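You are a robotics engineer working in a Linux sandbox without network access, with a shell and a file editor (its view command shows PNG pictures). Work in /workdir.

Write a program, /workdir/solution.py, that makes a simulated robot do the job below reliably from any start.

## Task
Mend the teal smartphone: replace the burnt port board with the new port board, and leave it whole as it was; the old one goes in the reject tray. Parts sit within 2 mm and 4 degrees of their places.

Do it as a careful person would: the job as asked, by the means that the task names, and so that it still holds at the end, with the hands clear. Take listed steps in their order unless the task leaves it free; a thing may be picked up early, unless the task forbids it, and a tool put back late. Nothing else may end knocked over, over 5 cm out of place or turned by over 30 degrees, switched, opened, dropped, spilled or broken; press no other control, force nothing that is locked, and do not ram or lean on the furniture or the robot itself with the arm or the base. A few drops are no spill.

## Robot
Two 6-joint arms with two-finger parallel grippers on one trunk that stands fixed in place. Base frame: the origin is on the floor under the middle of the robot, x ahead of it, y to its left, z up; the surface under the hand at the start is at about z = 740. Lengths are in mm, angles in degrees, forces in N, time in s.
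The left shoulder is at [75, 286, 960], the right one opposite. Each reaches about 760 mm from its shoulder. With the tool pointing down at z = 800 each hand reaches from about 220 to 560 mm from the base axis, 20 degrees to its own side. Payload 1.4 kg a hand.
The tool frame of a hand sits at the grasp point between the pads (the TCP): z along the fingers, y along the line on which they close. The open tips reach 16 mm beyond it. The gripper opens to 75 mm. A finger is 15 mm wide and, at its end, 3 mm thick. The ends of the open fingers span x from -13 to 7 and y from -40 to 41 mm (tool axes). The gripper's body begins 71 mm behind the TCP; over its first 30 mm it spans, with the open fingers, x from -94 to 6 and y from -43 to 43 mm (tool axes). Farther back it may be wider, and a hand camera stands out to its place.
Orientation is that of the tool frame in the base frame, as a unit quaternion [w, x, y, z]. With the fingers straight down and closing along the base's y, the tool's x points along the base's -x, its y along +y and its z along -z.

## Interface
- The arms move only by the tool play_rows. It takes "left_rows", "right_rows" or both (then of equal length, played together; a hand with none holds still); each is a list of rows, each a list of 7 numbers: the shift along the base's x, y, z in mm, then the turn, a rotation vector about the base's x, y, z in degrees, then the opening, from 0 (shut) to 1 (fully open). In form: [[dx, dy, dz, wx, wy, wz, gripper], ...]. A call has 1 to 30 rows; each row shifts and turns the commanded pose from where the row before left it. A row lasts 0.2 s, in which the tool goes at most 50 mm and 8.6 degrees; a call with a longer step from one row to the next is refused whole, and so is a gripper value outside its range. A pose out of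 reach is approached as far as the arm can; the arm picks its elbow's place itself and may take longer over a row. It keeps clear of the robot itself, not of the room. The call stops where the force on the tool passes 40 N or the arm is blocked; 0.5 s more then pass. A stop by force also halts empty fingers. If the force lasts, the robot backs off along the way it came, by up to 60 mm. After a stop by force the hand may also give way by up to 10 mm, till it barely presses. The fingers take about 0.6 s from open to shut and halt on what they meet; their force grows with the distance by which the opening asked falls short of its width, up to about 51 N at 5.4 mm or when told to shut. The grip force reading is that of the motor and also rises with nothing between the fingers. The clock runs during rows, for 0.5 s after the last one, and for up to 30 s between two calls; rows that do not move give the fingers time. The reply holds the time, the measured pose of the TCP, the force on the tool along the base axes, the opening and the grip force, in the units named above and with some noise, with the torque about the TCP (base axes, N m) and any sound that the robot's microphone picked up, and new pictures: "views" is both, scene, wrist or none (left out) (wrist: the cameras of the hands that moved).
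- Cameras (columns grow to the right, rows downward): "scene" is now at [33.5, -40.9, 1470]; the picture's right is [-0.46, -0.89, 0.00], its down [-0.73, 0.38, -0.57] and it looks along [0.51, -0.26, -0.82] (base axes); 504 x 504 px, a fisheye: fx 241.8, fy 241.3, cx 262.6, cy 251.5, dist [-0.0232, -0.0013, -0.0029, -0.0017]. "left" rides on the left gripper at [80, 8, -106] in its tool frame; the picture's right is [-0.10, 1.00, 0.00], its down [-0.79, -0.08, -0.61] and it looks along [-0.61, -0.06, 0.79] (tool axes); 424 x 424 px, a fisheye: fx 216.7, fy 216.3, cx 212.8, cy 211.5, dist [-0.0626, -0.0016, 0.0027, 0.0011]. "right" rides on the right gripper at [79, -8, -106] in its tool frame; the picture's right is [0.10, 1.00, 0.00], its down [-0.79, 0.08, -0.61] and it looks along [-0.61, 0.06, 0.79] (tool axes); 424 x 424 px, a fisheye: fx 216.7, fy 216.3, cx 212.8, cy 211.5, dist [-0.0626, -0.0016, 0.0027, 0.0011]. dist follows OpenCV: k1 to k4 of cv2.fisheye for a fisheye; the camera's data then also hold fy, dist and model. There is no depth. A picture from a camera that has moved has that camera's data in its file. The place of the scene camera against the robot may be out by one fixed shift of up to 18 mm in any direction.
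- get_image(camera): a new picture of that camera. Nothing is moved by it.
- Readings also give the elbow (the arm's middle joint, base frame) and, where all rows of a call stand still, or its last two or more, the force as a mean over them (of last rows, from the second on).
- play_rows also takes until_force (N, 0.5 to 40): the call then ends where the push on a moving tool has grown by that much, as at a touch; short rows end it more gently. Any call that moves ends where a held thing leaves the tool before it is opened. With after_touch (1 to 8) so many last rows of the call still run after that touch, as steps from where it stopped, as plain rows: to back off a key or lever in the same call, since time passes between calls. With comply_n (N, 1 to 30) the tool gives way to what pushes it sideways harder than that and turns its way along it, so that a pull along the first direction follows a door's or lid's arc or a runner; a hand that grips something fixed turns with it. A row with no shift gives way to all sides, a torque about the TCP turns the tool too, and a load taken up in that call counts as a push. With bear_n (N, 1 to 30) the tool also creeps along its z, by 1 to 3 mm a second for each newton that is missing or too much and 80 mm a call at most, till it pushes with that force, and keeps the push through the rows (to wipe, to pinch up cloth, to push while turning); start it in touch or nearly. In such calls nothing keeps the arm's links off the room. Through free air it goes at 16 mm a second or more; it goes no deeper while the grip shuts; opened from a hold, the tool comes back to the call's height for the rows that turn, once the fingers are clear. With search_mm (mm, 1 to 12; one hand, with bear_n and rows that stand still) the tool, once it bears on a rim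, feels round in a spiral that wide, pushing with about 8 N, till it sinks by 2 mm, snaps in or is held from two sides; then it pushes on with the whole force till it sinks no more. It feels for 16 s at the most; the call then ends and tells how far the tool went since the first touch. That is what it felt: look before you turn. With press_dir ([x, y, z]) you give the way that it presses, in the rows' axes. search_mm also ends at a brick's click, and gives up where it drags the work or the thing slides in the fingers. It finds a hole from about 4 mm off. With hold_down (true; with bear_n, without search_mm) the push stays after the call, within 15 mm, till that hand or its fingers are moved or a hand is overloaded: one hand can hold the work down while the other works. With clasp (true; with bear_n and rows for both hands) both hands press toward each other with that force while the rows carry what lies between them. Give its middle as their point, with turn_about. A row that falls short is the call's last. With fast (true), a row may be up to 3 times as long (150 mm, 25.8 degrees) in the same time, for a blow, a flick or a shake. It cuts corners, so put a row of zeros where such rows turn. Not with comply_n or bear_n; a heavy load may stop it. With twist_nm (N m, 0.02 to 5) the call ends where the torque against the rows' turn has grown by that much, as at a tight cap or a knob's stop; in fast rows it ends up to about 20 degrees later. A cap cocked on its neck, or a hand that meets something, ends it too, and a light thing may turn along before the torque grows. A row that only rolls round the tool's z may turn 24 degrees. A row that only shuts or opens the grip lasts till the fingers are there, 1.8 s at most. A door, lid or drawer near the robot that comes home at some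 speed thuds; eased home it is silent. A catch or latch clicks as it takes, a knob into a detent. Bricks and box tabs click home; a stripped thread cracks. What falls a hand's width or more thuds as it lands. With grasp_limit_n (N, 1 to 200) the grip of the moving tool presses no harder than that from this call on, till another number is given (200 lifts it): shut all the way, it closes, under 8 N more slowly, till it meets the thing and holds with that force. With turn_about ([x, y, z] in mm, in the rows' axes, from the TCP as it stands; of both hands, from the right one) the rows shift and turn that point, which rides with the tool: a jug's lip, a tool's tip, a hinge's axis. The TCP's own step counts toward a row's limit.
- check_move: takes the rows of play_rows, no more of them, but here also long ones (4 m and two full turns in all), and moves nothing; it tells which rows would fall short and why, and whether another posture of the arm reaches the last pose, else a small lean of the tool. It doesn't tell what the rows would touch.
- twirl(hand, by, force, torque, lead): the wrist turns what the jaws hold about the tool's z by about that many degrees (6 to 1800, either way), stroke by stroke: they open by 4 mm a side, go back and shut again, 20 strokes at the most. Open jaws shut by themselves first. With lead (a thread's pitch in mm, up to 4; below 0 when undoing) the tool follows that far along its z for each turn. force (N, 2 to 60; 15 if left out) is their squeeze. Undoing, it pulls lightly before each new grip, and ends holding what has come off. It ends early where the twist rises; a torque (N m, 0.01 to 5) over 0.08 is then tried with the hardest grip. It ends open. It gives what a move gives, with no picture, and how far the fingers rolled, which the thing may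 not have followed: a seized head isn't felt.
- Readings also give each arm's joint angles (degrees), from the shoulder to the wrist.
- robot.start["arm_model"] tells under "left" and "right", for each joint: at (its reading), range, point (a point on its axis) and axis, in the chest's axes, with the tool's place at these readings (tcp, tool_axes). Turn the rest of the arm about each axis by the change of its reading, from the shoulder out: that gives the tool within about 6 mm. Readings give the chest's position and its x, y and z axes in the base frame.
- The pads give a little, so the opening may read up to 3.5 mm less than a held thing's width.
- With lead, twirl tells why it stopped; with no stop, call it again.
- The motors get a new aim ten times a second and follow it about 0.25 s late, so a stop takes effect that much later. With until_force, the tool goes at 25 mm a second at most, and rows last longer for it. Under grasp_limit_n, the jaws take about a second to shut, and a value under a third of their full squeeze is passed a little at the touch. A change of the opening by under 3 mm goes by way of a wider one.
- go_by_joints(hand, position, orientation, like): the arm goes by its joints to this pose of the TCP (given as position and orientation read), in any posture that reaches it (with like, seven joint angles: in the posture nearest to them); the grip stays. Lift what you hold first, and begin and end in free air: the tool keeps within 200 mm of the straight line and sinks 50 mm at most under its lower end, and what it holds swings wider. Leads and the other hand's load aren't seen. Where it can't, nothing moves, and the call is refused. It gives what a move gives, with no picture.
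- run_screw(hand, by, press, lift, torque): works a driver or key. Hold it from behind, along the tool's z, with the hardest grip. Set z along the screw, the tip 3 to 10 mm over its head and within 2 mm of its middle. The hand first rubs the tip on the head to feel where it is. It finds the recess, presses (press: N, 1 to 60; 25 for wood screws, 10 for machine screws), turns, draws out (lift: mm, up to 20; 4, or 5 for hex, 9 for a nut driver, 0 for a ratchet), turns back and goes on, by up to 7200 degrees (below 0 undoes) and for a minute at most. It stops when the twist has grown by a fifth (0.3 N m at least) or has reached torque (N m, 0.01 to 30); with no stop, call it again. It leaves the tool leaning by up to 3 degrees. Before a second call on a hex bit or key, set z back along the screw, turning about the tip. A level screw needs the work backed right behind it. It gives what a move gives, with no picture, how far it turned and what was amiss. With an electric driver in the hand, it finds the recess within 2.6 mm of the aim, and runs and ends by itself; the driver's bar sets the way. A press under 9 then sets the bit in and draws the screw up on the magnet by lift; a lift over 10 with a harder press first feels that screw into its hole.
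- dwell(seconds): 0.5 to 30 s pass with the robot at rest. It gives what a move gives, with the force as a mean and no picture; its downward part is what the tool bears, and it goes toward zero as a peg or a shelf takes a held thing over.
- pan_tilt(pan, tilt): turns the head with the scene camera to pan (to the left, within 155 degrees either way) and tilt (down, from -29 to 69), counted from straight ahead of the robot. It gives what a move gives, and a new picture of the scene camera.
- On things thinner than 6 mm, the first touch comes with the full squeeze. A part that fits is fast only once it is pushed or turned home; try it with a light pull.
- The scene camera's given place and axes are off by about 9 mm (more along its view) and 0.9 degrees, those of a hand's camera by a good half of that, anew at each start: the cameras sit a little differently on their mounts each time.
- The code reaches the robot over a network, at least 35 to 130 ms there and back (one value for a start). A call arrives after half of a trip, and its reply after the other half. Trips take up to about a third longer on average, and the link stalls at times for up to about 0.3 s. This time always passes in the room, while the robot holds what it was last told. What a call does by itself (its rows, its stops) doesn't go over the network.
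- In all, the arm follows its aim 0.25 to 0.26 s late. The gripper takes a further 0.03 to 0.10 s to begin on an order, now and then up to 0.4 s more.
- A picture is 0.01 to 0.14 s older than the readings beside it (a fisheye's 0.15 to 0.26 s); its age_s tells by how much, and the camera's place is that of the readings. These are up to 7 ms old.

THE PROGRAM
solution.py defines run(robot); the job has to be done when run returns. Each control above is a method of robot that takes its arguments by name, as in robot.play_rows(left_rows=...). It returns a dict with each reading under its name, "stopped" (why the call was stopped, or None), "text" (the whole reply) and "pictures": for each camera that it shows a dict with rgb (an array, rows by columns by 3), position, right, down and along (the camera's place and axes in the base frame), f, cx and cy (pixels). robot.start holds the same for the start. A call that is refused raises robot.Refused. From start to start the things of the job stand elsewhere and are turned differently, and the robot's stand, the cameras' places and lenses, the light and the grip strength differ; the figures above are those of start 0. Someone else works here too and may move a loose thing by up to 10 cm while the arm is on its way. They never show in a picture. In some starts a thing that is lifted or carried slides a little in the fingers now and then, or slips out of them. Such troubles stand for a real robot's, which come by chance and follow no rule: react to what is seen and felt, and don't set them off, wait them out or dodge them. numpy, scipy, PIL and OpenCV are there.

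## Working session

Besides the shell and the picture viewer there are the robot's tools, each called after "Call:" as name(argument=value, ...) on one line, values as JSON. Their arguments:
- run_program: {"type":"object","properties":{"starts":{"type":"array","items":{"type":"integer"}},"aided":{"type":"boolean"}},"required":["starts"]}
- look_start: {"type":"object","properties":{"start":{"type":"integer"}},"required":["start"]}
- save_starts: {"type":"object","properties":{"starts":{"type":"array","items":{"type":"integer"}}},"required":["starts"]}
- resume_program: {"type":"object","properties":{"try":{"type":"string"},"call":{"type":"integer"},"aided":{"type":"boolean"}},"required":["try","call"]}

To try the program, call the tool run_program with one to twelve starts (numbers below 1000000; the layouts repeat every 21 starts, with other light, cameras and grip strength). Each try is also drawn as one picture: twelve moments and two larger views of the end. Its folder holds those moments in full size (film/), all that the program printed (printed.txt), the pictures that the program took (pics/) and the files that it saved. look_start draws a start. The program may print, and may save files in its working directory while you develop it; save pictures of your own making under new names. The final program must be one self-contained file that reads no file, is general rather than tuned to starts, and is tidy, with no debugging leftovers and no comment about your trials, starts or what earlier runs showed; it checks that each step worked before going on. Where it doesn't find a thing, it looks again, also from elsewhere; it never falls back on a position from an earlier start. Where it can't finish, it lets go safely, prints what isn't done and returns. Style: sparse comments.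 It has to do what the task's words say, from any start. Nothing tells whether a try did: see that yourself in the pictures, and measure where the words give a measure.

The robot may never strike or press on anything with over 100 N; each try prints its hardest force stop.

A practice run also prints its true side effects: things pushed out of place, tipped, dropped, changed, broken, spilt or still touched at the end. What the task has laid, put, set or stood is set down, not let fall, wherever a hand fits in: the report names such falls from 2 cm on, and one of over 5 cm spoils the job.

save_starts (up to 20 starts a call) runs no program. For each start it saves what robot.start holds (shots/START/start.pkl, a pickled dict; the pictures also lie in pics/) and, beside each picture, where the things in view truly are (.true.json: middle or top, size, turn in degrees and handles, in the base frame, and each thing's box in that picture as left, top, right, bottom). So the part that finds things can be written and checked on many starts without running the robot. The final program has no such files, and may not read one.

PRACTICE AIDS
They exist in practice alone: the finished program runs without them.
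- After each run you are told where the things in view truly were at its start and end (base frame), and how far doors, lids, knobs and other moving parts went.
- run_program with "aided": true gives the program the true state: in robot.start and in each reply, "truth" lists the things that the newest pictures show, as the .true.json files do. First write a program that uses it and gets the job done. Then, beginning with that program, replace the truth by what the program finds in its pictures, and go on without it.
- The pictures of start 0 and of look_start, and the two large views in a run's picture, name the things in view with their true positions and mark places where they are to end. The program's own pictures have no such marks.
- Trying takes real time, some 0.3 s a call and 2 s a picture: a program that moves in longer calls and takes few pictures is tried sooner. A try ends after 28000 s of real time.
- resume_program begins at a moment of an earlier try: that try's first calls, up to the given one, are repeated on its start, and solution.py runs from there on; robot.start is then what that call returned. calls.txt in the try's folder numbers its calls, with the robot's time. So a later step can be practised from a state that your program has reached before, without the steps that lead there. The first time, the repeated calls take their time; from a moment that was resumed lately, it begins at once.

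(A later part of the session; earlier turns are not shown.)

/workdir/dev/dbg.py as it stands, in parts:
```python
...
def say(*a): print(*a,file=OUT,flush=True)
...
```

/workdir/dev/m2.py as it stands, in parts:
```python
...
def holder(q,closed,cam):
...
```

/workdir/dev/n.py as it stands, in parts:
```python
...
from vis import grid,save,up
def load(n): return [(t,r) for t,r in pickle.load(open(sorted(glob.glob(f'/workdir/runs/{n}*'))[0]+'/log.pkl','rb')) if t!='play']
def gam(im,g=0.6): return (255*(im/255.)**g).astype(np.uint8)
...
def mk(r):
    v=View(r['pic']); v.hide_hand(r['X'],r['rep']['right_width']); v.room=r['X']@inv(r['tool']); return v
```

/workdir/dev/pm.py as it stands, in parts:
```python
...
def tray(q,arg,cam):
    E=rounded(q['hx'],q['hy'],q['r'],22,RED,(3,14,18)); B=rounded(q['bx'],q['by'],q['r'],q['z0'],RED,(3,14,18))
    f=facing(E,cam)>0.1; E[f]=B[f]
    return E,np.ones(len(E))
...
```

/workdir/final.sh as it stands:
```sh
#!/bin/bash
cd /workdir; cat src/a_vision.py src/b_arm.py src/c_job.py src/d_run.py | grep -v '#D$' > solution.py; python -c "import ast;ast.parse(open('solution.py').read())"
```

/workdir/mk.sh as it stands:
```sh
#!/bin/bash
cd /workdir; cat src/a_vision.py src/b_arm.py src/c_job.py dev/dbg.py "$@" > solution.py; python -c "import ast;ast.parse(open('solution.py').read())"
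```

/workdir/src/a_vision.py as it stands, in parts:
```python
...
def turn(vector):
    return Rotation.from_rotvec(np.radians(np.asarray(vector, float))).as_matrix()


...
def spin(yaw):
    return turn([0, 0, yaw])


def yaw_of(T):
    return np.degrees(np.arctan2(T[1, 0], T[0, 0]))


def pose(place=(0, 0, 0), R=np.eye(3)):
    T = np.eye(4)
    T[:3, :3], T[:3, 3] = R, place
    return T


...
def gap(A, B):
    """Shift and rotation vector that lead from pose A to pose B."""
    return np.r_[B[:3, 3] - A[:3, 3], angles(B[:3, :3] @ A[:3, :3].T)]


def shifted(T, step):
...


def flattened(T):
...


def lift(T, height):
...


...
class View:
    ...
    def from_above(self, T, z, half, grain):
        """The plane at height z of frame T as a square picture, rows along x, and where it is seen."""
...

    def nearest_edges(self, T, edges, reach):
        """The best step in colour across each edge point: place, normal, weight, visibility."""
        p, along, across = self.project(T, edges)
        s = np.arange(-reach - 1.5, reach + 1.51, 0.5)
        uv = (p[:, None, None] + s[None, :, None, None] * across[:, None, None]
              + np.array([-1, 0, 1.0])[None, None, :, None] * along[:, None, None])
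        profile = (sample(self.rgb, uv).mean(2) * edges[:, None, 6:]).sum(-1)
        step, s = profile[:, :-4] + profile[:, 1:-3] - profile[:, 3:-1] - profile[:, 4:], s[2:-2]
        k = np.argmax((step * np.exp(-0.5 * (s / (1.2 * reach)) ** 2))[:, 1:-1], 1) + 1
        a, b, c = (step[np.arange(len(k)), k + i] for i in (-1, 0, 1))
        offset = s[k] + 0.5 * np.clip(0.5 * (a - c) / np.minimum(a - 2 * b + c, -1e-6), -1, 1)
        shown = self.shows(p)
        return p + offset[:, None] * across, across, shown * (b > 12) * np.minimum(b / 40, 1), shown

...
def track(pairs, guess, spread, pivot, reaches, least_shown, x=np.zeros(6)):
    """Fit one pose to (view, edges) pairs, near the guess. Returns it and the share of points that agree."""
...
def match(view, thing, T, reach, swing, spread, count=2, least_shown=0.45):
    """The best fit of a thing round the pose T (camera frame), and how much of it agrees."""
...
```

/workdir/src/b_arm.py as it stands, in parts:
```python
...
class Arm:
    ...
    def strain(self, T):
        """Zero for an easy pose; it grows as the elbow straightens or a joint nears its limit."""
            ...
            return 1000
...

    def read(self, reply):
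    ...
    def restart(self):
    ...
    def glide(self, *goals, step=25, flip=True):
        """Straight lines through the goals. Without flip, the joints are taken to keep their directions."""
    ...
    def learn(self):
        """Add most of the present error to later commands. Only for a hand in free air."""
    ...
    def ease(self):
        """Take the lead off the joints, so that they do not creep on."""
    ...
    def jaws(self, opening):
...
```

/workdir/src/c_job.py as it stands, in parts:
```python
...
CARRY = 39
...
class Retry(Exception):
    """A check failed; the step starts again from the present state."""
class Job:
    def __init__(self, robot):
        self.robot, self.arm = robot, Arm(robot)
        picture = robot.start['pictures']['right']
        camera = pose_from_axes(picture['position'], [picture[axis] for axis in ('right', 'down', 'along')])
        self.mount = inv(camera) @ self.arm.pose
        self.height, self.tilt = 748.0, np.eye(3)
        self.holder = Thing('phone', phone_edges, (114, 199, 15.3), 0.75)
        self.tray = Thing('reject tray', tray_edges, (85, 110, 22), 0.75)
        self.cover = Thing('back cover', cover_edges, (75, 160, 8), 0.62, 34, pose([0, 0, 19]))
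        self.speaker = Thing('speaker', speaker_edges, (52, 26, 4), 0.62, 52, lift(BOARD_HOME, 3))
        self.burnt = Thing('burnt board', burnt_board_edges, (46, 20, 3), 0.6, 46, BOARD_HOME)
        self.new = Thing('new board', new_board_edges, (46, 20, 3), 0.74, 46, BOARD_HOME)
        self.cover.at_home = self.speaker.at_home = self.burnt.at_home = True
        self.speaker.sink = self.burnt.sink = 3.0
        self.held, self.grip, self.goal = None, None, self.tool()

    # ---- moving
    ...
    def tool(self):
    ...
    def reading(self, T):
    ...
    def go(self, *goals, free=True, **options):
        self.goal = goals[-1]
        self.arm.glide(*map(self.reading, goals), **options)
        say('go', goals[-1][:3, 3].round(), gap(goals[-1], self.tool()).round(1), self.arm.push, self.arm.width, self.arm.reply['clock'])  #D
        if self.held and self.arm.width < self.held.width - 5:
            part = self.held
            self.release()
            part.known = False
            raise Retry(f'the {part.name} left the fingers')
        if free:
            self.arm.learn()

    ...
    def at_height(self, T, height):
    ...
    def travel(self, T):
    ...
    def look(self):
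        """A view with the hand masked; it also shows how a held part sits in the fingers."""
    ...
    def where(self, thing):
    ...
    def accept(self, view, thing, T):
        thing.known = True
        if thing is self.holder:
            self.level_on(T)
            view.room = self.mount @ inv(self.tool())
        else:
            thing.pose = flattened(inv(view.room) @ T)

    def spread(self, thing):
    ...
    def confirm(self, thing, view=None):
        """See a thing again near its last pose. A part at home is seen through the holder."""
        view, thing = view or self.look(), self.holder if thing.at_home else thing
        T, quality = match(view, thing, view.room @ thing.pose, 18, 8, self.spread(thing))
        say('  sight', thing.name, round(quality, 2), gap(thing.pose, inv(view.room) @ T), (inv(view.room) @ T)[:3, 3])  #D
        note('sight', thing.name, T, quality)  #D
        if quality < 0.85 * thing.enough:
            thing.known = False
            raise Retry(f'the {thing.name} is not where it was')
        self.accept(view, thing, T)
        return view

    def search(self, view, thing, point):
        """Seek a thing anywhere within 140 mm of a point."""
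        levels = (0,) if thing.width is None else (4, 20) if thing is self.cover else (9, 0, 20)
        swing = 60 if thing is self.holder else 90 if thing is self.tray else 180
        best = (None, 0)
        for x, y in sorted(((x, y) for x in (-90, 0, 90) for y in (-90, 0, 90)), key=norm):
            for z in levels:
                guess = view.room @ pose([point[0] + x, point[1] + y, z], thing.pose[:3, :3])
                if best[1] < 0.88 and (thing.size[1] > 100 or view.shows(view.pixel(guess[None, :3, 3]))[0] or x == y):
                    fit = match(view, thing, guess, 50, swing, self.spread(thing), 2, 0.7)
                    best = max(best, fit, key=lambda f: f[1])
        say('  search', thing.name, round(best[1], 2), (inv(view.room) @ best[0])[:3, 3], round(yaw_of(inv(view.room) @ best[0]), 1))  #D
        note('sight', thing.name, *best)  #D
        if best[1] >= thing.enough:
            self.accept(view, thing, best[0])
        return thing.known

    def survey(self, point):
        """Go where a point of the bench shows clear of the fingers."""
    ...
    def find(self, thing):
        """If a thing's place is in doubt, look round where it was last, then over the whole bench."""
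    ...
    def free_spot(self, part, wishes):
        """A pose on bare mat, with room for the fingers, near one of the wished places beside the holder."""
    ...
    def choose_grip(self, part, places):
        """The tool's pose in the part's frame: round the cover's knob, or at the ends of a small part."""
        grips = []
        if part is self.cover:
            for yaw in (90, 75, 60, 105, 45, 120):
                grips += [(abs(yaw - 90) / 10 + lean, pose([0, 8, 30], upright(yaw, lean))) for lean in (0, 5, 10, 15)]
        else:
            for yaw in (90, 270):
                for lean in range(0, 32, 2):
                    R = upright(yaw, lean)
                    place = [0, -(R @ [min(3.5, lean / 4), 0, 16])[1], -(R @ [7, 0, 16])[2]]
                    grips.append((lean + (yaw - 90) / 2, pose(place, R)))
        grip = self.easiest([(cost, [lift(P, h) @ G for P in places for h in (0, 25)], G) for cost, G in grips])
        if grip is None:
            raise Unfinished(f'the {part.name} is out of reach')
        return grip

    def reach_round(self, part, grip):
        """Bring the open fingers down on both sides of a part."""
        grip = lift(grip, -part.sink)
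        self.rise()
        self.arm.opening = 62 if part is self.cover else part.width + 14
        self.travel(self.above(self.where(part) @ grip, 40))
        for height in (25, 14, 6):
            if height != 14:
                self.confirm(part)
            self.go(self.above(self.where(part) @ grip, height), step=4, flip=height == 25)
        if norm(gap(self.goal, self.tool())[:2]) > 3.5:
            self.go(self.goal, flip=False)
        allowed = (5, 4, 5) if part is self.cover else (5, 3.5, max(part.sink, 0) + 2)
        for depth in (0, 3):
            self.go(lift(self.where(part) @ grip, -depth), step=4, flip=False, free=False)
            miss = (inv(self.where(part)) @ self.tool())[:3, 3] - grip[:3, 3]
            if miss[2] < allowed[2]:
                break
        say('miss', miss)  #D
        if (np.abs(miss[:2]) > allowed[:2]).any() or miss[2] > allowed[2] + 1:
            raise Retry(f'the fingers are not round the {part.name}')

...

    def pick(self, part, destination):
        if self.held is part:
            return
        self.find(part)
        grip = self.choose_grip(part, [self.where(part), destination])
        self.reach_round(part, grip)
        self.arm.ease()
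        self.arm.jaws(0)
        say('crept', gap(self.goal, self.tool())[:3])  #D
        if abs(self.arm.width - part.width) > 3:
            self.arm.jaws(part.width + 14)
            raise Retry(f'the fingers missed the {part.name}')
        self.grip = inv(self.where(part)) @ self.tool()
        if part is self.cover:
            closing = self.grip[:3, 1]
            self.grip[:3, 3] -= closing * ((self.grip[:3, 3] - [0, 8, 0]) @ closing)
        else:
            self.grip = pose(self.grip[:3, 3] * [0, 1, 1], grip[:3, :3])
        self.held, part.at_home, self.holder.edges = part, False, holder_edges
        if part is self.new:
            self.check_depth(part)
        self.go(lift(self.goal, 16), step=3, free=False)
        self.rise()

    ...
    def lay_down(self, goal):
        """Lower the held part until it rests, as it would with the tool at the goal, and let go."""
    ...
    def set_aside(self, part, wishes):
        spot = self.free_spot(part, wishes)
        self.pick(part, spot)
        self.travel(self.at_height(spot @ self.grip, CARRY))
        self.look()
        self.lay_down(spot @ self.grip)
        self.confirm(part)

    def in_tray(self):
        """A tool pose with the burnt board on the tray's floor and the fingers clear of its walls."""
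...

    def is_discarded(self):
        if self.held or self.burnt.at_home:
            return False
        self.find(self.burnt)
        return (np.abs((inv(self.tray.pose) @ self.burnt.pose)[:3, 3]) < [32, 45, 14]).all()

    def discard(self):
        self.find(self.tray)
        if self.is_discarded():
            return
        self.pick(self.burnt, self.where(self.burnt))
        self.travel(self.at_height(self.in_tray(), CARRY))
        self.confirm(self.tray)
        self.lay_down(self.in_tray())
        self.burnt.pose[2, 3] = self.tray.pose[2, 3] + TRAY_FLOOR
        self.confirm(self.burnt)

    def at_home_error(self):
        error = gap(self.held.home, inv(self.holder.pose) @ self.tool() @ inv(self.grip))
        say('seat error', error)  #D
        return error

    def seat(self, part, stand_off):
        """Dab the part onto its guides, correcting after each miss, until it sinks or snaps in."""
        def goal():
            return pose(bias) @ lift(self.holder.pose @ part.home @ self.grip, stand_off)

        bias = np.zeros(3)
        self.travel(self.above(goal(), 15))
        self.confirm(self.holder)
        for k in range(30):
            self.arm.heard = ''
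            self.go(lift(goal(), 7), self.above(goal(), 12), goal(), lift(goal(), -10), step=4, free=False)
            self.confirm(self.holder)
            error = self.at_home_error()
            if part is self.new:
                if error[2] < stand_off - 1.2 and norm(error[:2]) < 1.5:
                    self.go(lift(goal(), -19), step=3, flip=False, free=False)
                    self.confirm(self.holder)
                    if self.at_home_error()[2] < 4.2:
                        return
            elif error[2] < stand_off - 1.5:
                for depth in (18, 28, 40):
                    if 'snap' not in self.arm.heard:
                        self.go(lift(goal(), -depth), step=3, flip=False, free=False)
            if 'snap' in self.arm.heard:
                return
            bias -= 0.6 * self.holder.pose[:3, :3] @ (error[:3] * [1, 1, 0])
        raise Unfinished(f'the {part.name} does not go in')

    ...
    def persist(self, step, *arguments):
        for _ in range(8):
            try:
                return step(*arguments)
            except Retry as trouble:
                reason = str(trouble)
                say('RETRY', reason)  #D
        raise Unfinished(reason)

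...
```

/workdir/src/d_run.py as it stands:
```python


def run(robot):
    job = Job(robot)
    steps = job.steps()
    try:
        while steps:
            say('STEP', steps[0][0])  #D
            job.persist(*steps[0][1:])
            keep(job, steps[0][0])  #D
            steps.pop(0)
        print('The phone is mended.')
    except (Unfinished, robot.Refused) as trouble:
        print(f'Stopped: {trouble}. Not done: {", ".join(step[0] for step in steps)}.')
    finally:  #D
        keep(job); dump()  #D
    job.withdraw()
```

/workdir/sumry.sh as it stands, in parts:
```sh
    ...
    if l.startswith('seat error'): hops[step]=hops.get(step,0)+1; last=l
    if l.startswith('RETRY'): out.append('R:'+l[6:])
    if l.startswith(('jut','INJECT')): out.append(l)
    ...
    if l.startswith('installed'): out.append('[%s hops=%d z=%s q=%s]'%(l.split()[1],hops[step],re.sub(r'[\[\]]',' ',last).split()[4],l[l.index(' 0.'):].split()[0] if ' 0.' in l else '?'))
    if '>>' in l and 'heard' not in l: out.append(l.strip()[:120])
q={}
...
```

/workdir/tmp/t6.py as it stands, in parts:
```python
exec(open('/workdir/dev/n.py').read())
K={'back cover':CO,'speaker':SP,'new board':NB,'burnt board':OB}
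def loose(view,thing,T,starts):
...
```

View /workdir/tmp/a.png

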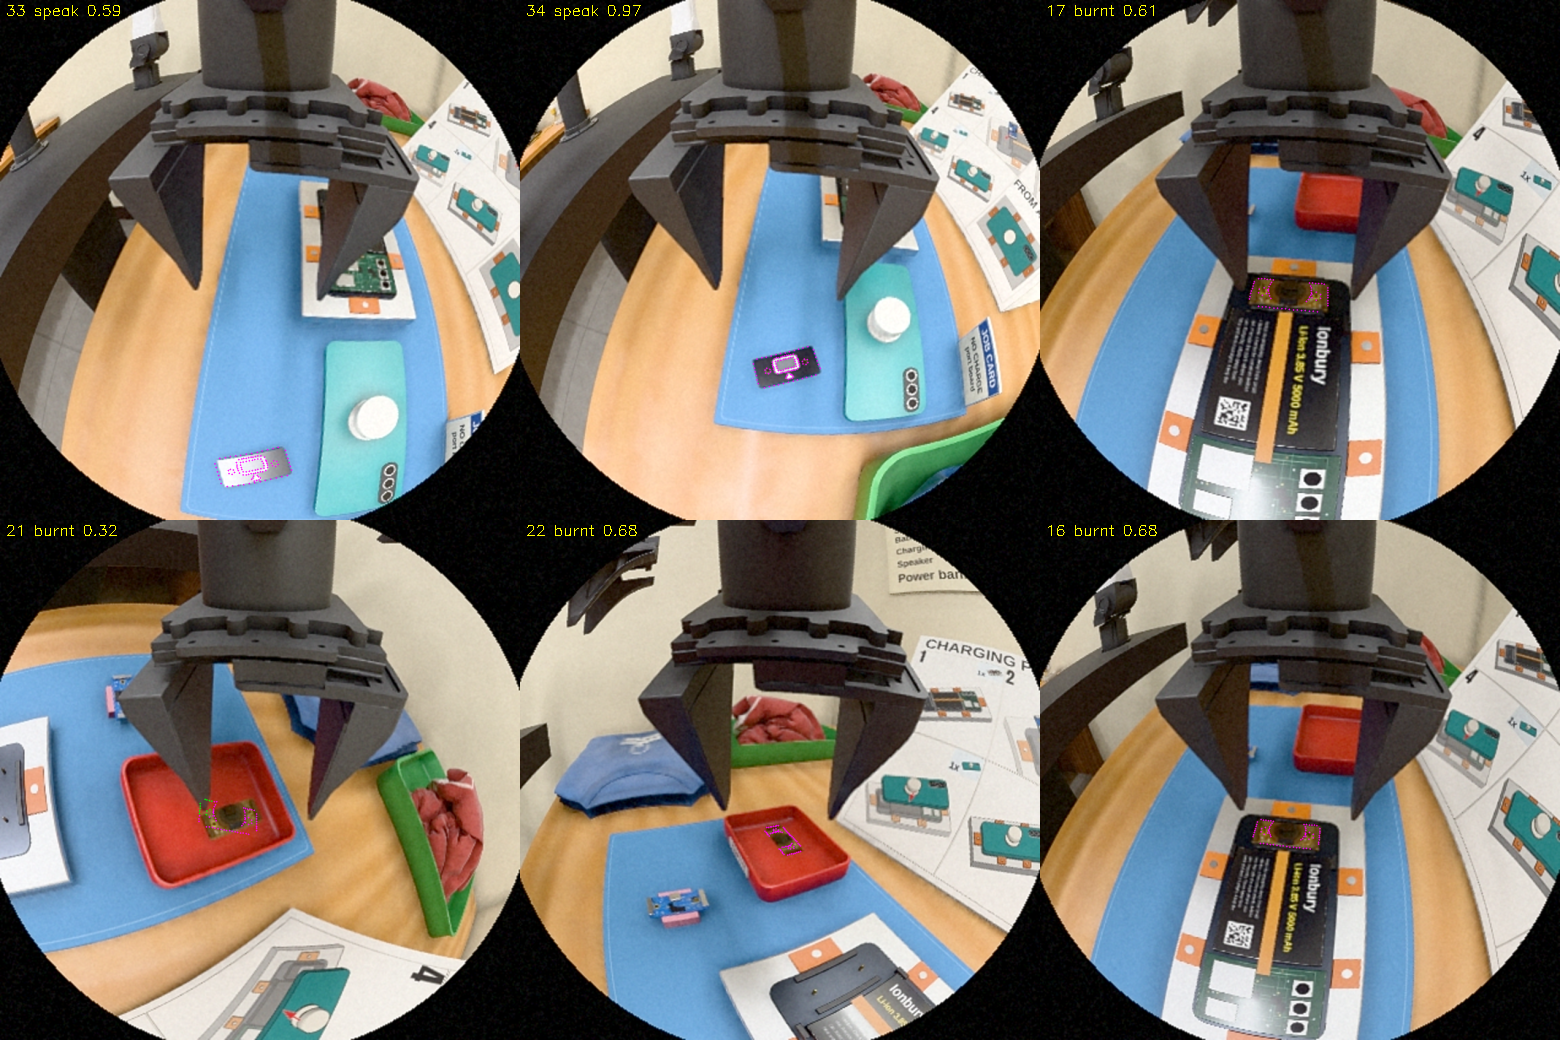

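```bash
cd /workdir && ls shots | head -3; cat > tmp/t7.py <<'E'
import pickle,numpy as np
src=''.join(l for f in('a_vision','b_arm','c_job') for l in open(f'/workdir/src/{f}.py') if not l.rstrip().endswith('#D'))
exec(src)
class R: start=pickle.load(open('/workdir/shots/1/start.pkl','rb'))
J=Job(R)
def cost(part,P,D):
    try: G=J.choose_grip(part,[P,D])
    except Unfinished: return 'XXX'
    return '%3d'%max(J.arm.strain(J.reading(lift(Q,h)@G)) for Q in (P,D) for h in (0,25))
import sys
for hx,hy in ((505,-115),(455,-65)):
  H=pose([hx,hy,0])
  for part,rel in ((J.new,(-70,165,0)),(J.cover,(0,-195,0))):
    print(hx,hy,part.name)
    for yaw in (-25,0,25):
        print('  yaw',yaw,' '.join(cost(part,H@pose(np.add(rel,[90*np.cos(a),90*np.sin(a),0]),spin(yaw)),H@part.home) for a in np.radians(np.arange(0,360,45))),flush=True)
E
time python tmp/t7.py
cat > tmp/t8.py <<'E'
exec(open('/workdir/dev/n.py').read())
def olive(view,T,z,size):
    image,shown=view.from_above(T,z,50,1.0); red,green,blue=image.transpose(2,0,1)
    g=np.abs(np.arange(-50,51)); inside=(g[:,None]<size[0]/2)&(g[None]<size[1]/2)
    return (inside&shown&(green>0.55*red)&(blue<0.7*green)).sum()
for d in sorted(glob.glob('runs/02[234]_start*')):
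    L=[r for t,r in pickle.load(open(d+'/log.pkl','rb')) if t=='pic']; tray=None; o=[]
    for i,r in enumerate(L):
        for n in r['notes']:
            if n[0]=='sight' and n[1]=='reject tray':
                v=mk(r); tray=inv(v.room)@n[2]; o.append('e%d'%olive(v,n[2],4,(74,98)) if not r['held'] else '')
            if n[0]=='sight' and n[1]=='burnt board':
                v=mk(r); Tq=match(v,TR,v.room@flattened(tray),18,8,(10,10,3,1,1,10)); o.append('F%d(q%.2f)/own%d'%(olive(v,Tq[0],4,(74,98)),Tq[1],olive(v,n[2],2,(46,20))))
            if n[0]=='sight' and n[1]=='new board' and not any('new' in x for x in o): o.append('new%d'%olive(mk(r),n[2],2,(46,20)))
    print(d[5:].replace('_start','/'),*o)
E
python tmp/t8.py
```

```text
0
1
10
505 -115 new board
  yaw -25   0  14   0   0   2   2   2   0
  yaw 0 159 XXX   3   0   2   2   2   0
  yaw 25 XXX XXX XXX   3   2   2   2  15
505 -115 back cover
  yaw -25  17   1   0   0   0   0   0   3
  yaw 0 107   0   0   0   0   0   0   0
  yaw 25   7   2   2   2   2   0   0   0
455 -65 new board
  yaw -25   0  12   0   1   0   0   0   1
  yaw 0   8 XXX   6   0   0   0   0   0
  yaw 25 XXX XXX XXX   1   0   0   0   4
455 -65 back cover
  yaw -25   1   0   0   0   0   0   0   0
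  yaw 0   0   0   0   0   0   0   0   0
  yaw 25   0   0   0   0   0   0   0   0
022/0 e0  F392(q1.00)/own387 new3
022/1 e0  F540(q0.99)/own519 new3
022/14 e0  F362(q0.98)/own342 new2
022/3 e0  F400(q1.00)/own385 new4
022/4 e0   F512(q0.98)/own502 new7
022/5 e0  F383(q0.98)/own374 new4
022/6 e0   F587(q0.95)/own565 new12
022/8 e0  F403(q0.98)/own394 new6
023/21 e0  F429(q1.00)/own410 new0
023/22 e0  F687(q0.98)/own653 new0
023/23 e0  F618(q0.97)/own589 new0
023/25 e0  F587(q0.97)/own555 new17
023/27 e0  F620(q0.98)/own605 new6
023/28 e0  F386(q0.97)/own384 new2
023/30 e0  F440(q0.95)/own422 new3
023/31 e0  F406(q0.96)/own406 new4
023/32 e0  F614(q0.97)/own587 new4
023/33 e0  F427(q0.97)/own412 new4
023/34 e0  F408(q0.98)/own401 new14
023/36 e0  F422(q0.95)/own403 new2
024/0 e0  F405(q1.00)/own397 new2
024/1 e0 F0(q0.98)/own0 F0(q0.93)/own582 F0(q0.96)/own466 F0(q0.96)/own429  F616(q0.97)/own580 new4
024/14 e0 F0(q1.00)/own793 F0(q1.00)/own849 F0(q0.93)/own842  F819(q0.97)/own769 new3
024/2 e0 F0(q0.94)/own577 F0(q0.96)/own642 F0(q0.73)/own649 F0(q1.00)/own683 F0(q0.94)/own653  F742(q0.97)/own556 F632(q0.96)/own590 new4
024/3 e0  F456(q1.00)/own447 new5
024/5
024/7 e0  F425(q0.93)/own402 new4
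024/8 e0  F423(q0.98)/own400 new5
real	0m7.377s
user	0m7.415s
sys	0m0.038s
```

```bash
cd /workdir && python - <<'E'
p='src/a_vision.py'; s=open(p).read()
s=s.replace('''    def nearest_edges(self''','''    def olive_area(self, T, size):
        """Square millimetres in the burnt board's colour within a rectangle round T."""
        image, shown = self.from_above(T, 3, 50, 1.0)
        red, green, blue = image.transpose(2, 0, 1)
        x, y = np.abs(np.mgrid[-50:51, -50:51])
        return (shown & (x < size[0] / 2) & (y < size[1] / 2) & (green > 0.55 * red) & (blue < 0.7 * green)).sum()

    def nearest_edges(self''')
s+='''

def allow_slant(view, thing, fit):
    """Where a part fits poorly lying flat, see whether it fits much better lying aslant."""
    best, pivot = fit, np.array([0, 0, thing.size[2]])
    if thing.width and fit[1] < 0.8:
        for slant in ((0, 0), (15, 0), (-15, 0), (0, 15), (0, -15)):
            guess = fit[0] @ pose(pivot, turn([*slant, 0])) @ pose(-pivot)
            edges = thing.edges(inv(guess)[:3, 3])
            other = track([(view, edges)], guess, (10, 10, 10, 12, 12, 10), pivot, (4, 3, 3, 2, 2, 2), 0.7)
            if other[1] > max(best[1], fit[1] + 0.1, thing.enough + 0.05):
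                best = other
    return best
'''
open(p,'w').write(s)
p='src/c_job.py'; s=open(p).read()
def rep(a,b):
    global s
    assert s.count(a)==1,(s.count(a),a); s=s.replace(a,b)
rep("""        self.held, self.grip, self.goal = None, None, self.tool()
""","""        self.held = self.grip = self.spot = None
        self.goal = self.tool()
""")
rep("""        if free:
            self.arm.learn()""","""        if free and self.arm.push < 4:
            self.arm.learn()""")
rep("""            thing.pose = flattened(inv(view.room) @ T)
""","""            seen = inv(view.room) @ T
            thing.pose = seen if norm(gap(seen, flattened(seen))) > 7 else flattened(seen)
""")
rep("""        T, quality = match(view, thing, view.room @ thing.pose, 18, 8, self.spread(thing))
""","""        T, quality = allow_slant(view, thing, match(view, thing, view.room @ thing.pose, 18, 8, self.spread(thing)))
""")
rep("""pose([point[0] + x, point[1] + y, z], thing.pose[:3, :3])""","""pose([point[0] + x, point[1] + y, z], spin(yaw_of(thing.pose)))""")
rep("""        best = (None, 0)
""","""        best = (view.room @ thing.pose, 0)
""")
rep("""                    best = max(best, fit, key=lambda f: f[1])
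""","""                    if fit[1] > best[1] and (thing is not self.burnt or view.olive_area(fit[0], thing.size) > 150):
                        best = fit
        best = allow_slant(view, thing, best)
""")
rep("for lean in range(0, 32, 2):","for lean in range(0, 42, 2):")
rep("""step=4, flip=height == 25)
""","""step=4, flip=height == 25)
            if self.arm.push > 7:
                raise Retry(f'something is in the way to the {part.name}')
""")
rep("""        self.arm.ease()
""","""        if part is self.new:
            self.arm.ease()
""")
rep("""        spot = self.free_spot(part, wishes)
        self.pick(part, spot)
        self.travel(self.at_height(spot @ self.grip, CARRY))
        self.look()
        self.lay_down(spot @ self.grip)
""","""        if part.at_home:
            self.spot = self.free_spot(part, wishes)
        self.pick(part, self.spot)
        self.travel(self.at_height(self.spot @ self.grip, CARRY))
        self.look()
        self.lay_down(self.spot @ self.grip)
""")
a=s.index("    def is_discarded"); b=s.index("    def at_home_error")
s=s[:a]+'''    def is_discarded(self):
        view = self.confirm(self.tray)
        say('olive', view.olive_area(view.room @ self.tray.pose, self.tray.size - 11))  #D
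        return view.olive_area(view.room @ self.tray.pose, self.tray.size - 11) > 150

    def discard(self):
        self.find(self.tray)
        if not (self.burnt.at_home or self.held):
            self.survey(self.tray.pose[:3, 3])
            if self.is_discarded():
                return
        self.pick(self.burnt, self.where(self.burnt))
        self.travel(self.at_height(self.in_tray(), CARRY))
        self.confirm(self.tray)
        self.lay_down(self.in_tray())
        if not self.is_discarded():
            self.burnt.known = False
            raise Retry('the burnt board is not in the tray')

'''+s[b:]
a=s.index("            if part is self.new:\n                if error[2]"); b=s.index("            if 'snap' in self.arm.heard:\n")
s=s[:a]+'''            if error[2] < stand_off - 1.2 and norm(error[:2]) < 1.5:
                for depth in (19,) if part is self.new else (19, 30):
                    if 'snap' not in self.arm.heard:
                        self.go(lift(goal(), -depth), step=3, flip=False, free=False)
                if part is self.new:
                    self.confirm(self.holder)
                    if self.at_home_error()[2] < 4.2:
                        return
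'''+s[b:]
rep("for k in range(30):","for _ in range(40):")
rep("for _ in range(8):","for _ in range(12):")
open(p,'w').write(s)
E
python tmp/t7.py | head -12; grep -n "self.burnt, self.where" src/c_job.py
```

```text
505 -115 new board
  yaw -25   0   0   0   0   2   2   2   0
  yaw 0   1   6   0   0   2   2   2   0
  yaw 25 XXX XXX 153   3   2   2   2  15
505 -115 back cover
  yaw -25  17   1   0   0   0   0   0   3
  yaw 0 107   0   0   0   0   0   0   0
  yaw 25   7   2   2   2   2   0   0   0
455 -65 new board
  yaw -25   0   0   0   1   0   0   0   1
  yaw 0   0   0   1   0   0   0   0   0
  yaw 25 XXX XXX 122   1   0   0   0   4
404:        self.pick(self.burnt, self.where(self.burnt))Traceback (most recent call last):
  File "/workdir/tmp/t7.py", line 16, in <module>
    print('  yaw',yaw,' '.join(cost(part,H@pose(np.add(rel,[90*np.cos(a),90*np.sin(a),0]),spin(yaw)),H@part.home) for a in np.radians(np.arange(0,360,45))),flush=True)
    ~~~~~^^^^^^^^^^^^^^^^^^^^^^^^^^^^^^^^^^^^^^^^^^^^^^^^^^^^^^^^^^^^^^^^^^^^^^^^^^^^^^^^^^^^^^^^^^^^^^^^^^^^^^^^^^^^^^^^^^^^^^^^^^^^^^^^^^^^^^^^^^^^^^^^^^^^^^^^^^^^^^
BrokenPipeError: [Errno 32] Broken pipe
Exception ignored on flushing sys.stdout:
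BrokenPipeError: [Errno 32] Broken pipe
```

```bash
cd /workdir && python - <<'E'
p='src/c_job.py'; s=open(p).read()
def rep(a,b):
    global s
    assert s.count(a)==1,(s.count(a),a); s=s.replace(a,b)
rep("def pick(self, part, destination):","def pick(self, part, *destinations):")
rep("[self.where(part), destination]","[self.where(part), *destinations]")
rep("self.pick(self.burnt, self.where(self.burnt))","self.pick(self.burnt)")
open(p,'w').write(s)
E
cat > dev/inject.py <<'E'
# practice only: the test harness opens the jaws once to imitate a drop, or spoils a remembered place
import os,re
_go=Job.go; _state=dict(todo=list(PLAN.get(int(re.search(r'start(\d+)',os.getcwd())[1]),[])),step='')
def _igo(self,*goals,**kw):
    far=norm(gap(self.goal,goals[0])[:2])>50; up=gap(self.goal,goals[0])[2]>8
    for t in _state['todo']:
        name,step,phase,arg=t
        if not _state['step'].startswith(step): continue
        if self.held and self.held.name.startswith(name):
            if (phase=='lift' and up) or (phase=='carry' and far):
                _state['todo'].remove(t)
                mid=shifted(self.goal,gap(self.goal,goals[0])*arg); self.arm.glide(self.reading(mid),step=kw.get('step',25))
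                say('INJECT drop',name,step,(inv(self.holder.pose)@self.tool()@inv(self.grip))[:3,3])
                self.arm.jaws(self.held.width+8); self.arm.jaws(0); self.arm.restart()
                goals=(mid,); break
            if phase in('holder','tray') and up:
                _state['todo'].remove(t); th=getattr(self,phase); th.pose=th.pose@pose([*arg[:2],0],spin(arg[2])); say('INJECT move',name,phase,arg); break
    return _go(self,*goals,**kw)
Job.go=_igo
_persist=Job.persist
def _ipersist(self,step,*a):
    _state['step']=step.__name__; return _persist(self,step,*a)
Job.persist=_ipersist
E
cat > dev/plan.py <<'E'
PLAN={
5:[('back','set_aside','carry',0.4),('new','install','carry',0.55),('speaker','install','holder',(-60,-60,15))],
7:[('speaker','set_aside','carry',0.25),('new','install','carry',0.85),('back','install','holder',(-50,70,-15))],
0:[('speaker','set_aside','carry',0.55),('burnt','discard','tray',(-70,-40,20)),('back','install','carry',0.75)],
2:[('burnt','discard','lift',0.9),('speaker','install','carry',0.6),('new','install','holder',(-80,20,10))],
9:[('burnt','discard','carry',0.55),('speaker','install','carry',0.85),('back','install','holder',(-30,-85,10))],
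10:[('speaker','set_aside','lift',1.0),('burnt','discard','carry',0.9),('new','install','carry',0.25)],
12:[('back','set_aside','carry',0.12),('burnt','discard','carry',0.15),('new','install','carry',0.97)],
16:[('speaker','set_aside','carry',0.75),('new','install','lift',1.0),('speaker','install','carry',0.4)],
}
E
./mk.sh dev/plan.py dev/inject.py src/d_run.py; sed -i "s/if '>>' in l and 'heard' not in l/if '>>' in l and 'heard' not in l and 'stops so far' not in l[:30]/; s/out.append('R:'+l\[6:\])/out.append('R:'+l[6:].replace('the ','').replace(' board',''))/" sumry.sh
```

```text
(no output)
```

Call:
run_program(starts=[5,7,0,2,9,10,12,16])

```text
start 5: the program ran to its end; ended at 274 s after 199 calls; force stops 0; side effects: none; picture: runs/025_start5/film.png
truly, at the start (base frame, mm): new port board middle [335.0, 50.0, 759.0], turned -90.0 degrees; back cover middle [405.0, -115.0, 782.0], turned -90.0 degrees; scrap top [440.0, 90.0, 752.0], turned -90.0 degrees; phone holder middle [405.0, -115.0, 761.0], turned -90.0 degrees; blue job board middle [385.0, -115.0, 772.0], turned -90.0 degrees; reject tray middle [440.0, 90.0, 759.0], turned -90.0 degrees; folded blue t-shirt middle [301.0, 399.0, 769.0], turned -179.0 degrees; folded blue t-shirt middle [305.0, 393.0, 749.0], turned 179.0 degrees; blue t-shirt middle [512.0, -545.0, 796.0], its own corners (two of the hem, then the upper outer ends) [[449.0, -605.0, 745.0], [497.0, -598.0, 745.0], [631.0, -550.0, 745.0], [512.0, -640.0, 745.0]], the middle of its top edge [579.0, -540.0, 815.0], 11% lying open; phone repair leaflet middle [691.0, -18.0, 873.0], turned -90.0 degrees; wash tub middle [521.0, -545.0, 762.0], turned 90.0 degrees
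truly, at the end (base frame, mm): new port board middle [376.0, -3.0, 750.0], turned -91.0 degrees; speaker box middle [317.0, -257.0, 750.0], turned -90.0 degrees; back cover middle [403.0, -312.0, 762.0], turned -90.0 degrees; burnt port board middle [449.0, 94.0, 754.0], turned -34.0 degrees; scrap top [440.0, 90.0, 752.0], turned -90.0 degrees; phone holder middle [405.0, -115.0, 761.0], turned -90.0 degrees; blue job board middle [385.0, -115.0, 772.0], turned -90.0 degrees; reject tray middle [440.0, 90.0, 759.0], turned -90.0 degrees; folded blue t-shirt middle [301.0, 399.0, 769.0], turned -179.0 degrees; folded blue t-shirt middle [305.0, 393.0, 749.0], turned 179.0 degrees; phone repair leaflet middle [691.0, -18.0, 873.0], turned -90.0 degrees; red t-shirt middle [600.0, 449.0, 788.0], its own corners (two of the hem, then the upper outer ends) [[714.0, 400.0, 746.0], [594.0, 406.0, 746.0], [616.0, 357.0, 746.0], [697.0, 487.0, 777.0]], the middle of its top edge [652.0, 464.0, 824.0], 12% lying open; wash tub middle [602.0, 458.0, 762.0], turned 90.0 degrees
Stopped: something is in the way to the new board. Not done: fit the new board, refit the speaker, refit the back cover.

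start 7: the program ran to its end; ended at 250 s after 176 calls; force stops 0; side effects: none; picture: runs/025_start7/film.png
truly, at the start (base frame, mm): new port board middle [385.0, 0.0, 759.0], turned -90.0 degrees; back cover middle [455.0, -165.0, 782.0], turned -90.0 degrees; scrap top [476.0, 20.0, 752.0], turned -104.0 degrees; phone holder middle [455.0, -165.0, 761.0], turned -90.0 degrees; blue job board middle [435.0, -165.0, 772.0], turned -90.0 degrees; reject tray middle [476.0, 20.0, 759.0], turned -104.0 degrees; folded blue t-shirt middle [351.0, 349.0, 769.0], turned -179.0 degrees; folded blue t-shirt middle [355.0, 343.0, 749.0], turned 179.0 degrees; phone repair leaflet middle [710.0, -45.0, 873.0], turned -102.0 degrees
truly, at the end (base frame, mm): new port board middle [454.0, -101.0, 769.0], turned -89.0 degrees; back cover middle [454.0, -165.0, 782.0], turned -90.0 degrees; burnt port board middle [488.0, 18.0, 754.0], turned -35.0 degrees; scrap top [476.0, 20.0, 752.0], turned -104.0 degrees; phone holder middle [454.0, -165.0, 761.0], turned -90.0 degrees; blue job board middle [435.0, -165.0, 772.0], turned -90.0 degrees; reject tray middle [476.0, 20.0, 759.0], turned -104.0 degrees; folded blue t-shirt middle [351.0, 349.0, 769.0], turned -179.0 degrees; folded blue t-shirt middle [355.0, 343.0, 749.0], turned 179.0 degrees; phone repair leaflet middle [710.0, -45.0, 873.0], turned -102.0 degrees; red t-shirt middle [650.0, 399.0, 788.0], its own corners (two of the hem, then the upper outer ends) [[764.0, 350.0, 746.0], [644.0, 356.0, 746.0], [666.0, 307.0, 746.0], [747.0, 437.0, 777.0]], the middle of its top edge [702.0, 414.0, 824.0], 12% lying open
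The phone is mended.

start 0: the program ran to its end; ended at 262 s after 180 calls; force stops 0; side effects: none; picture: runs/025_start0/film.png
truly, at the start (base frame, mm): new port board middle [435.0, 0.0, 759.0], turned -90.0 degrees; back cover middle [505.0, -165.0, 782.0], turned -90.0 degrees; scrap top [523.0, 48.0, 752.0], turned -80.0 degrees; phone holder middle [505.0, -165.0, 761.0], turned -90.0 degrees; blue job board middle [485.0, -165.0, 772.0], turned -90.0 degrees; reject tray middle [523.0, 48.0, 759.0], turned -80.0 degrees; folded blue t-shirt middle [401.0, 349.0, 769.0], turned -179.0 degrees; folded blue t-shirt middle [405.0, 343.0, 749.0], turned 179.0 degrees
truly, at the end (base frame, mm): new port board middle [505.0, -102.0, 769.0], turned -90.0 degrees; back cover middle [505.0, -165.0, 782.0], turned -90.0 degrees; burnt port board middle [538.0, 52.0, 754.0], turned -30.0 degrees; scrap top [523.0, 48.0, 752.0], turned -80.0 degrees; phone holder middle [505.0, -165.0, 761.0], turned -90.0 degrees; blue job board middle [485.0, -165.0, 772.0], turned -90.0 degrees; reject tray middle [523.0, 48.0, 759.0], turned -80.0 degrees; folded blue t-shirt middle [401.0, 349.0, 769.0], turned -179.0 degrees; folded blue t-shirt middle [405.0, 343.0, 749.0], turned 179.0 degrees; phone repair leaflet middle [775.0, -87.0, 873.0], turned -88.0 degrees
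The phone is mended.

start 2: the program ran to its end; ended at 253 s after 172 calls; force stops 0; side effects: none; picture: runs/025_start2/film.png
truly, at the start (base frame, mm): new port board middle [385.0, 100.0, 759.0], turned -90.0 degrees; back cover middle [455.0, -65.0, 782.0], turned -90.0 degrees; scrap top [490.0, 140.0, 752.0], turned -90.0 degrees; phone holder middle [455.0, -65.0, 761.0], turned -90.0 degrees; blue job board middle [435.0, -65.0, 772.0], turned -90.0 degrees; reject tray middle [490.0, 140.0, 759.0], turned -90.0 degrees; folded blue t-shirt middle [351.0, 449.0, 769.0], turned -179.0 degrees; folded blue t-shirt middle [355.0, 443.0, 749.0], turned 179.0 degrees; phone repair leaflet middle [710.0, -15.0, 873.0], turned -82.0 degrees
truly, at the end (base frame, mm): new port board middle [454.0, -1.0, 769.0], turned -90.0 degrees; back cover middle [455.0, -65.0, 782.0], turned -90.0 degrees; burnt port board middle [507.0, 149.0, 754.0], turned -35.0 degrees; scrap top [490.0, 140.0, 752.0], turned -90.0 degrees; phone holder middle [455.0, -65.0, 761.0], turned -90.0 degrees; blue job board middle [435.0, -65.0, 772.0], turned -90.0 degrees; reject tray middle [490.0, 140.0, 759.0], turned -90.0 degrees; folded blue t-shirt middle [351.0, 449.0, 769.0], turned -179.0 degrees; phone repair leaflet middle [710.0, -15.0, 873.0], turned -82.0 degrees; folded blue t-shirt middle [355.0, 443.0, 749.0], turned 179.0 degrees; blue t-shirt middle [562.0, -495.0, 796.0], its own corners (two of the hem, then the upper outer ends) [[499.0, -555.0, 745.0], [547.0, -548.0, 745.0], [681.0, -500.0, 745.0], [562.0, -590.0, 745.0]], the middle of its top edge [629.0, -490.0, 815.0], 11% lying open
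The phone is mended.

start 9: the program ran to its end; ended at 221 s after 137 calls; force stops 0; side effects: none; picture: runs/025_start9/film.png
truly, at the start (base frame, mm): new port board middle [335.0, 100.0, 759.0], turned -90.0 degrees; back cover middle [405.0, -65.0, 782.0], turned -90.0 degrees; scrap top [440.0, 140.0, 752.0], turned -90.0 degrees; phone holder middle [405.0, -65.0, 761.0], turned -90.0 degrees; blue job board middle [385.0, -65.0, 772.0], turned -90.0 degrees; reject tray middle [440.0, 140.0, 759.0], turned -90.0 degrees; folded blue t-shirt middle [301.0, 449.0, 769.0], turned -179.0 degrees; folded blue t-shirt middle [305.0, 443.0, 749.0], turned 179.0 degrees; phone repair leaflet middle [699.0, -11.0, 873.0], turned -88.0 degrees; blue t-shirt middle [512.0, -495.0, 796.0], its own corners (two of the hem, then the upper outer ends) [[449.0, -554.0, 745.0], [497.0, -548.0, 745.0], [631.0, -499.0, 745.0], [513.0, -589.0, 745.0]], the middle of its top edge [579.0, -490.0, 815.0], 11% lying open
truly, at the end (base frame, mm): new port board middle [335.0, 100.0, 759.0], turned -90.0 degrees; speaker box middle [312.0, -205.0, 750.0], turned -90.0 degrees; back cover middle [398.0, -259.0, 762.0], turned -90.0 degrees; burnt port board middle [446.0, 58.0, 750.0], turned 93.0 degrees; scrap top [440.0, 140.0, 752.0], turned -90.0 degrees; blue t-shirt middle [512.0, -495.0, 796.0], its own corners (two of the hem, then the upper outer ends) [[449.0, -554.0, 745.0], [497.0, -548.0, 745.0], [631.0, -499.0, 745.0], [513.0, -589.0, 745.0]], the middle of its top edge [579.0, -490.0, 815.0], 11% lying open; wash tub middle [521.0, -495.0, 762.0], turned 90.0 degrees; folded blue t-shirt middle [301.0, 449.0, 769.0], turned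 -179.0 degrees; folded blue t-shirt middle [305.0, 443.0, 749.0], turned 179.0 degrees; reject tray middle [440.0, 140.0, 759.0], turned -90.0 degrees; phone holder middle [405.0, -65.0, 761.0], turned -90.0 degrees; blue job board middle [385.0, -65.0, 772.0], turned -90.0 degrees; red t-shirt middle [600.0, 500.0, 788.0], its own corners (two of the hem, then the upper outer ends) [[714.0, 450.0, 746.0], [594.0, 457.0, 746.0], [615.0, 408.0, 746.0], [697.0, 537.0, 777.0]], the middle of its top edge [652.0, 514.0, 824.0], 12% lying open
Stopped: the burnt board is not to be seen. Not done: put the burnt board in the tray, fit the new board, refit the speaker, refit the back cover.

start 10: the program ran to its end; ended at 207 s after 147 calls; force stops 0; side effects: none; picture: runs/025_start10/film.png
truly, at the start (base frame, mm): new port board middle [335.0, -50.0, 759.0], turned -90.0 degrees; back cover middle [405.0, -215.0, 782.0], turned -90.0 degrees; scrap top [440.0, -10.0, 752.0], turned -90.0 degrees; phone holder middle [405.0, -215.0, 761.0], turned -90.0 degrees; blue job board middle [385.0, -215.0, 772.0], turned -90.0 degrees; reject tray middle [440.0, -10.0, 759.0], turned -90.0 degrees; folded blue t-shirt middle [301.0, 299.0, 769.0], turned -179.0 degrees; folded blue t-shirt middle [305.0, 293.0, 749.0], turned 179.0 degrees; phone repair leaflet middle [681.0, -141.0, 873.0], turned -103.0 degrees
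truly, at the end (base frame, mm): new port board middle [346.0, -72.0, 755.0], turned -90.0 degrees; speaker box middle [309.0, -350.0, 750.0], turned -90.0 degrees; back cover middle [384.0, -408.0, 762.0], turned -90.0 degrees; burnt port board middle [437.0, -30.0, 754.0], turned -89.0 degrees; scrap top [440.0, -10.0, 752.0], turned -90.0 degrees; phone holder middle [405.0, -215.0, 761.0], turned -90.0 degrees; blue job board middle [385.0, -215.0, 772.0], turned -90.0 degrees; reject tray middle [440.0, -10.0, 759.0], turned -90.0 degrees; folded blue t-shirt middle [301.0, 299.0, 769.0], turned -179.0 degrees; folded blue t-shirt middle [305.0, 293.0, 749.0], turned 179.0 degrees; phone repair leaflet middle [681.0, -141.0, 873.0], turned -103.0 degrees; red t-shirt middle [600.0, 349.0, 788.0], its own corners (two of the hem, then the upper outer ends) [[714.0, 300.0, 746.0], [594.0, 306.0, 746.0], [616.0, 257.0, 746.0], [697.0, 387.0, 777.0]], the middle of its top edge [652.0, 364.0, 824.0], 12% lying open; wash tub middle [602.0, 358.0, 762.0], turned 90.0 degrees
Stopped: the new board is not where it was. Not done: fit the new board, refit the speaker, refit the back cover.

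start 12: the program ran to its end; ended at 307 s after 225 calls; force stops 0; side effects: none; picture: runs/025_start12/film.png
truly, at the start (base frame, mm): new port board middle [385.0, 50.0, 759.0], turned -90.0 degrees; back cover middle [455.0, -115.0, 782.0], turned -90.0 degrees; scrap top [490.0, 90.0, 752.0], turned -90.0 degrees; phone holder middle [455.0, -115.0, 761.0], turned -90.0 degrees; blue job board middle [435.0, -115.0, 772.0], turned -90.0 degrees; reject tray middle [490.0, 90.0, 759.0], turned -90.0 degrees; folded blue t-shirt middle [351.0, 399.0, 769.0], turned -179.0 degrees; folded blue t-shirt middle [355.0, 393.0, 749.0], turned 179.0 degrees
truly, at the end (base frame, mm): new port board middle [455.0, -51.0, 769.0], turned -91.0 degrees; back cover middle [455.0, -115.0, 782.0], turned -90.0 degrees; burnt port board middle [507.0, 95.0, 754.0], turned -34.0 degrees; scrap top [490.0, 90.0, 752.0], turned -90.0 degrees; phone holder middle [455.0, -115.0, 761.0], turned -90.0 degrees; blue job board middle [435.0, -115.0, 772.0], turned -90.0 degrees; folded blue t-shirt middle [351.0, 399.0, 769.0], turned -179.0 degrees; reject tray middle [490.0, 90.0, 759.0], turned -90.0 degrees; folded blue t-shirt middle [355.0, 393.0, 749.0], turned 179.0 degrees; phone repair leaflet middle [755.0, -45.0, 873.0], turned -99.0 degrees; blue t-shirt middle [562.0, -545.0, 796.0], its own corners (two of the hem, then the upper outer ends) [[499.0, -604.0, 745.0], [547.0, -598.0, 745.0], [681.0, -549.0, 745.0], [563.0, -639.0, 745.0]], the middle of its top edge [629.0, -540.0, 815.0], 11% lying open
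The phone is mended.

start 16: the program ran to its end; ended at 306 s after 217 calls; force stops 0; side effects: none; picture: runs/025_start16/film.png
truly, at the start (base frame, mm): new port board middle [435.0, 0.0, 759.0], turned -90.0 degrees; back cover middle [505.0, -165.0, 782.0], turned -90.0 degrees; scrap top [540.0, 40.0, 752.0], turned -90.0 degrees; blue job board middle [485.0, -165.0, 772.0], turned -90.0 degrees; phone holder middle [505.0, -165.0, 761.0], turned -90.0 degrees; reject tray middle [540.0, 40.0, 759.0], turned -90.0 degrees; folded blue t-shirt middle [401.0, 349.0, 769.0], turned -179.0 degrees; folded blue t-shirt middle [405.0, 343.0, 749.0], turned 179.0 degrees
truly, at the end (base frame, mm): new port board middle [505.0, -101.0, 769.0], turned -90.0 degrees; back cover middle [505.0, -165.0, 782.0], turned -90.0 degrees; burnt port board middle [557.0, 46.0, 754.0], turned -34.0 degrees; scrap top [540.0, 40.0, 752.0], turned -90.0 degrees; phone holder middle [505.0, -165.0, 761.0], turned -90.0 degrees; blue job board middle [485.0, -165.0, 772.0], turned -90.0 degrees; reject tray middle [540.0, 40.0, 759.0], turned -90.0 degrees; folded blue t-shirt middle [401.0, 349.0, 769.0], turned -179.0 degrees; folded blue t-shirt middle [405.0, 343.0, 749.0], turned 179.0 degrees; phone repair leaflet middle [748.0, -42.0, 873.0], turned -98.0 degrees
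The phone is mended.
```

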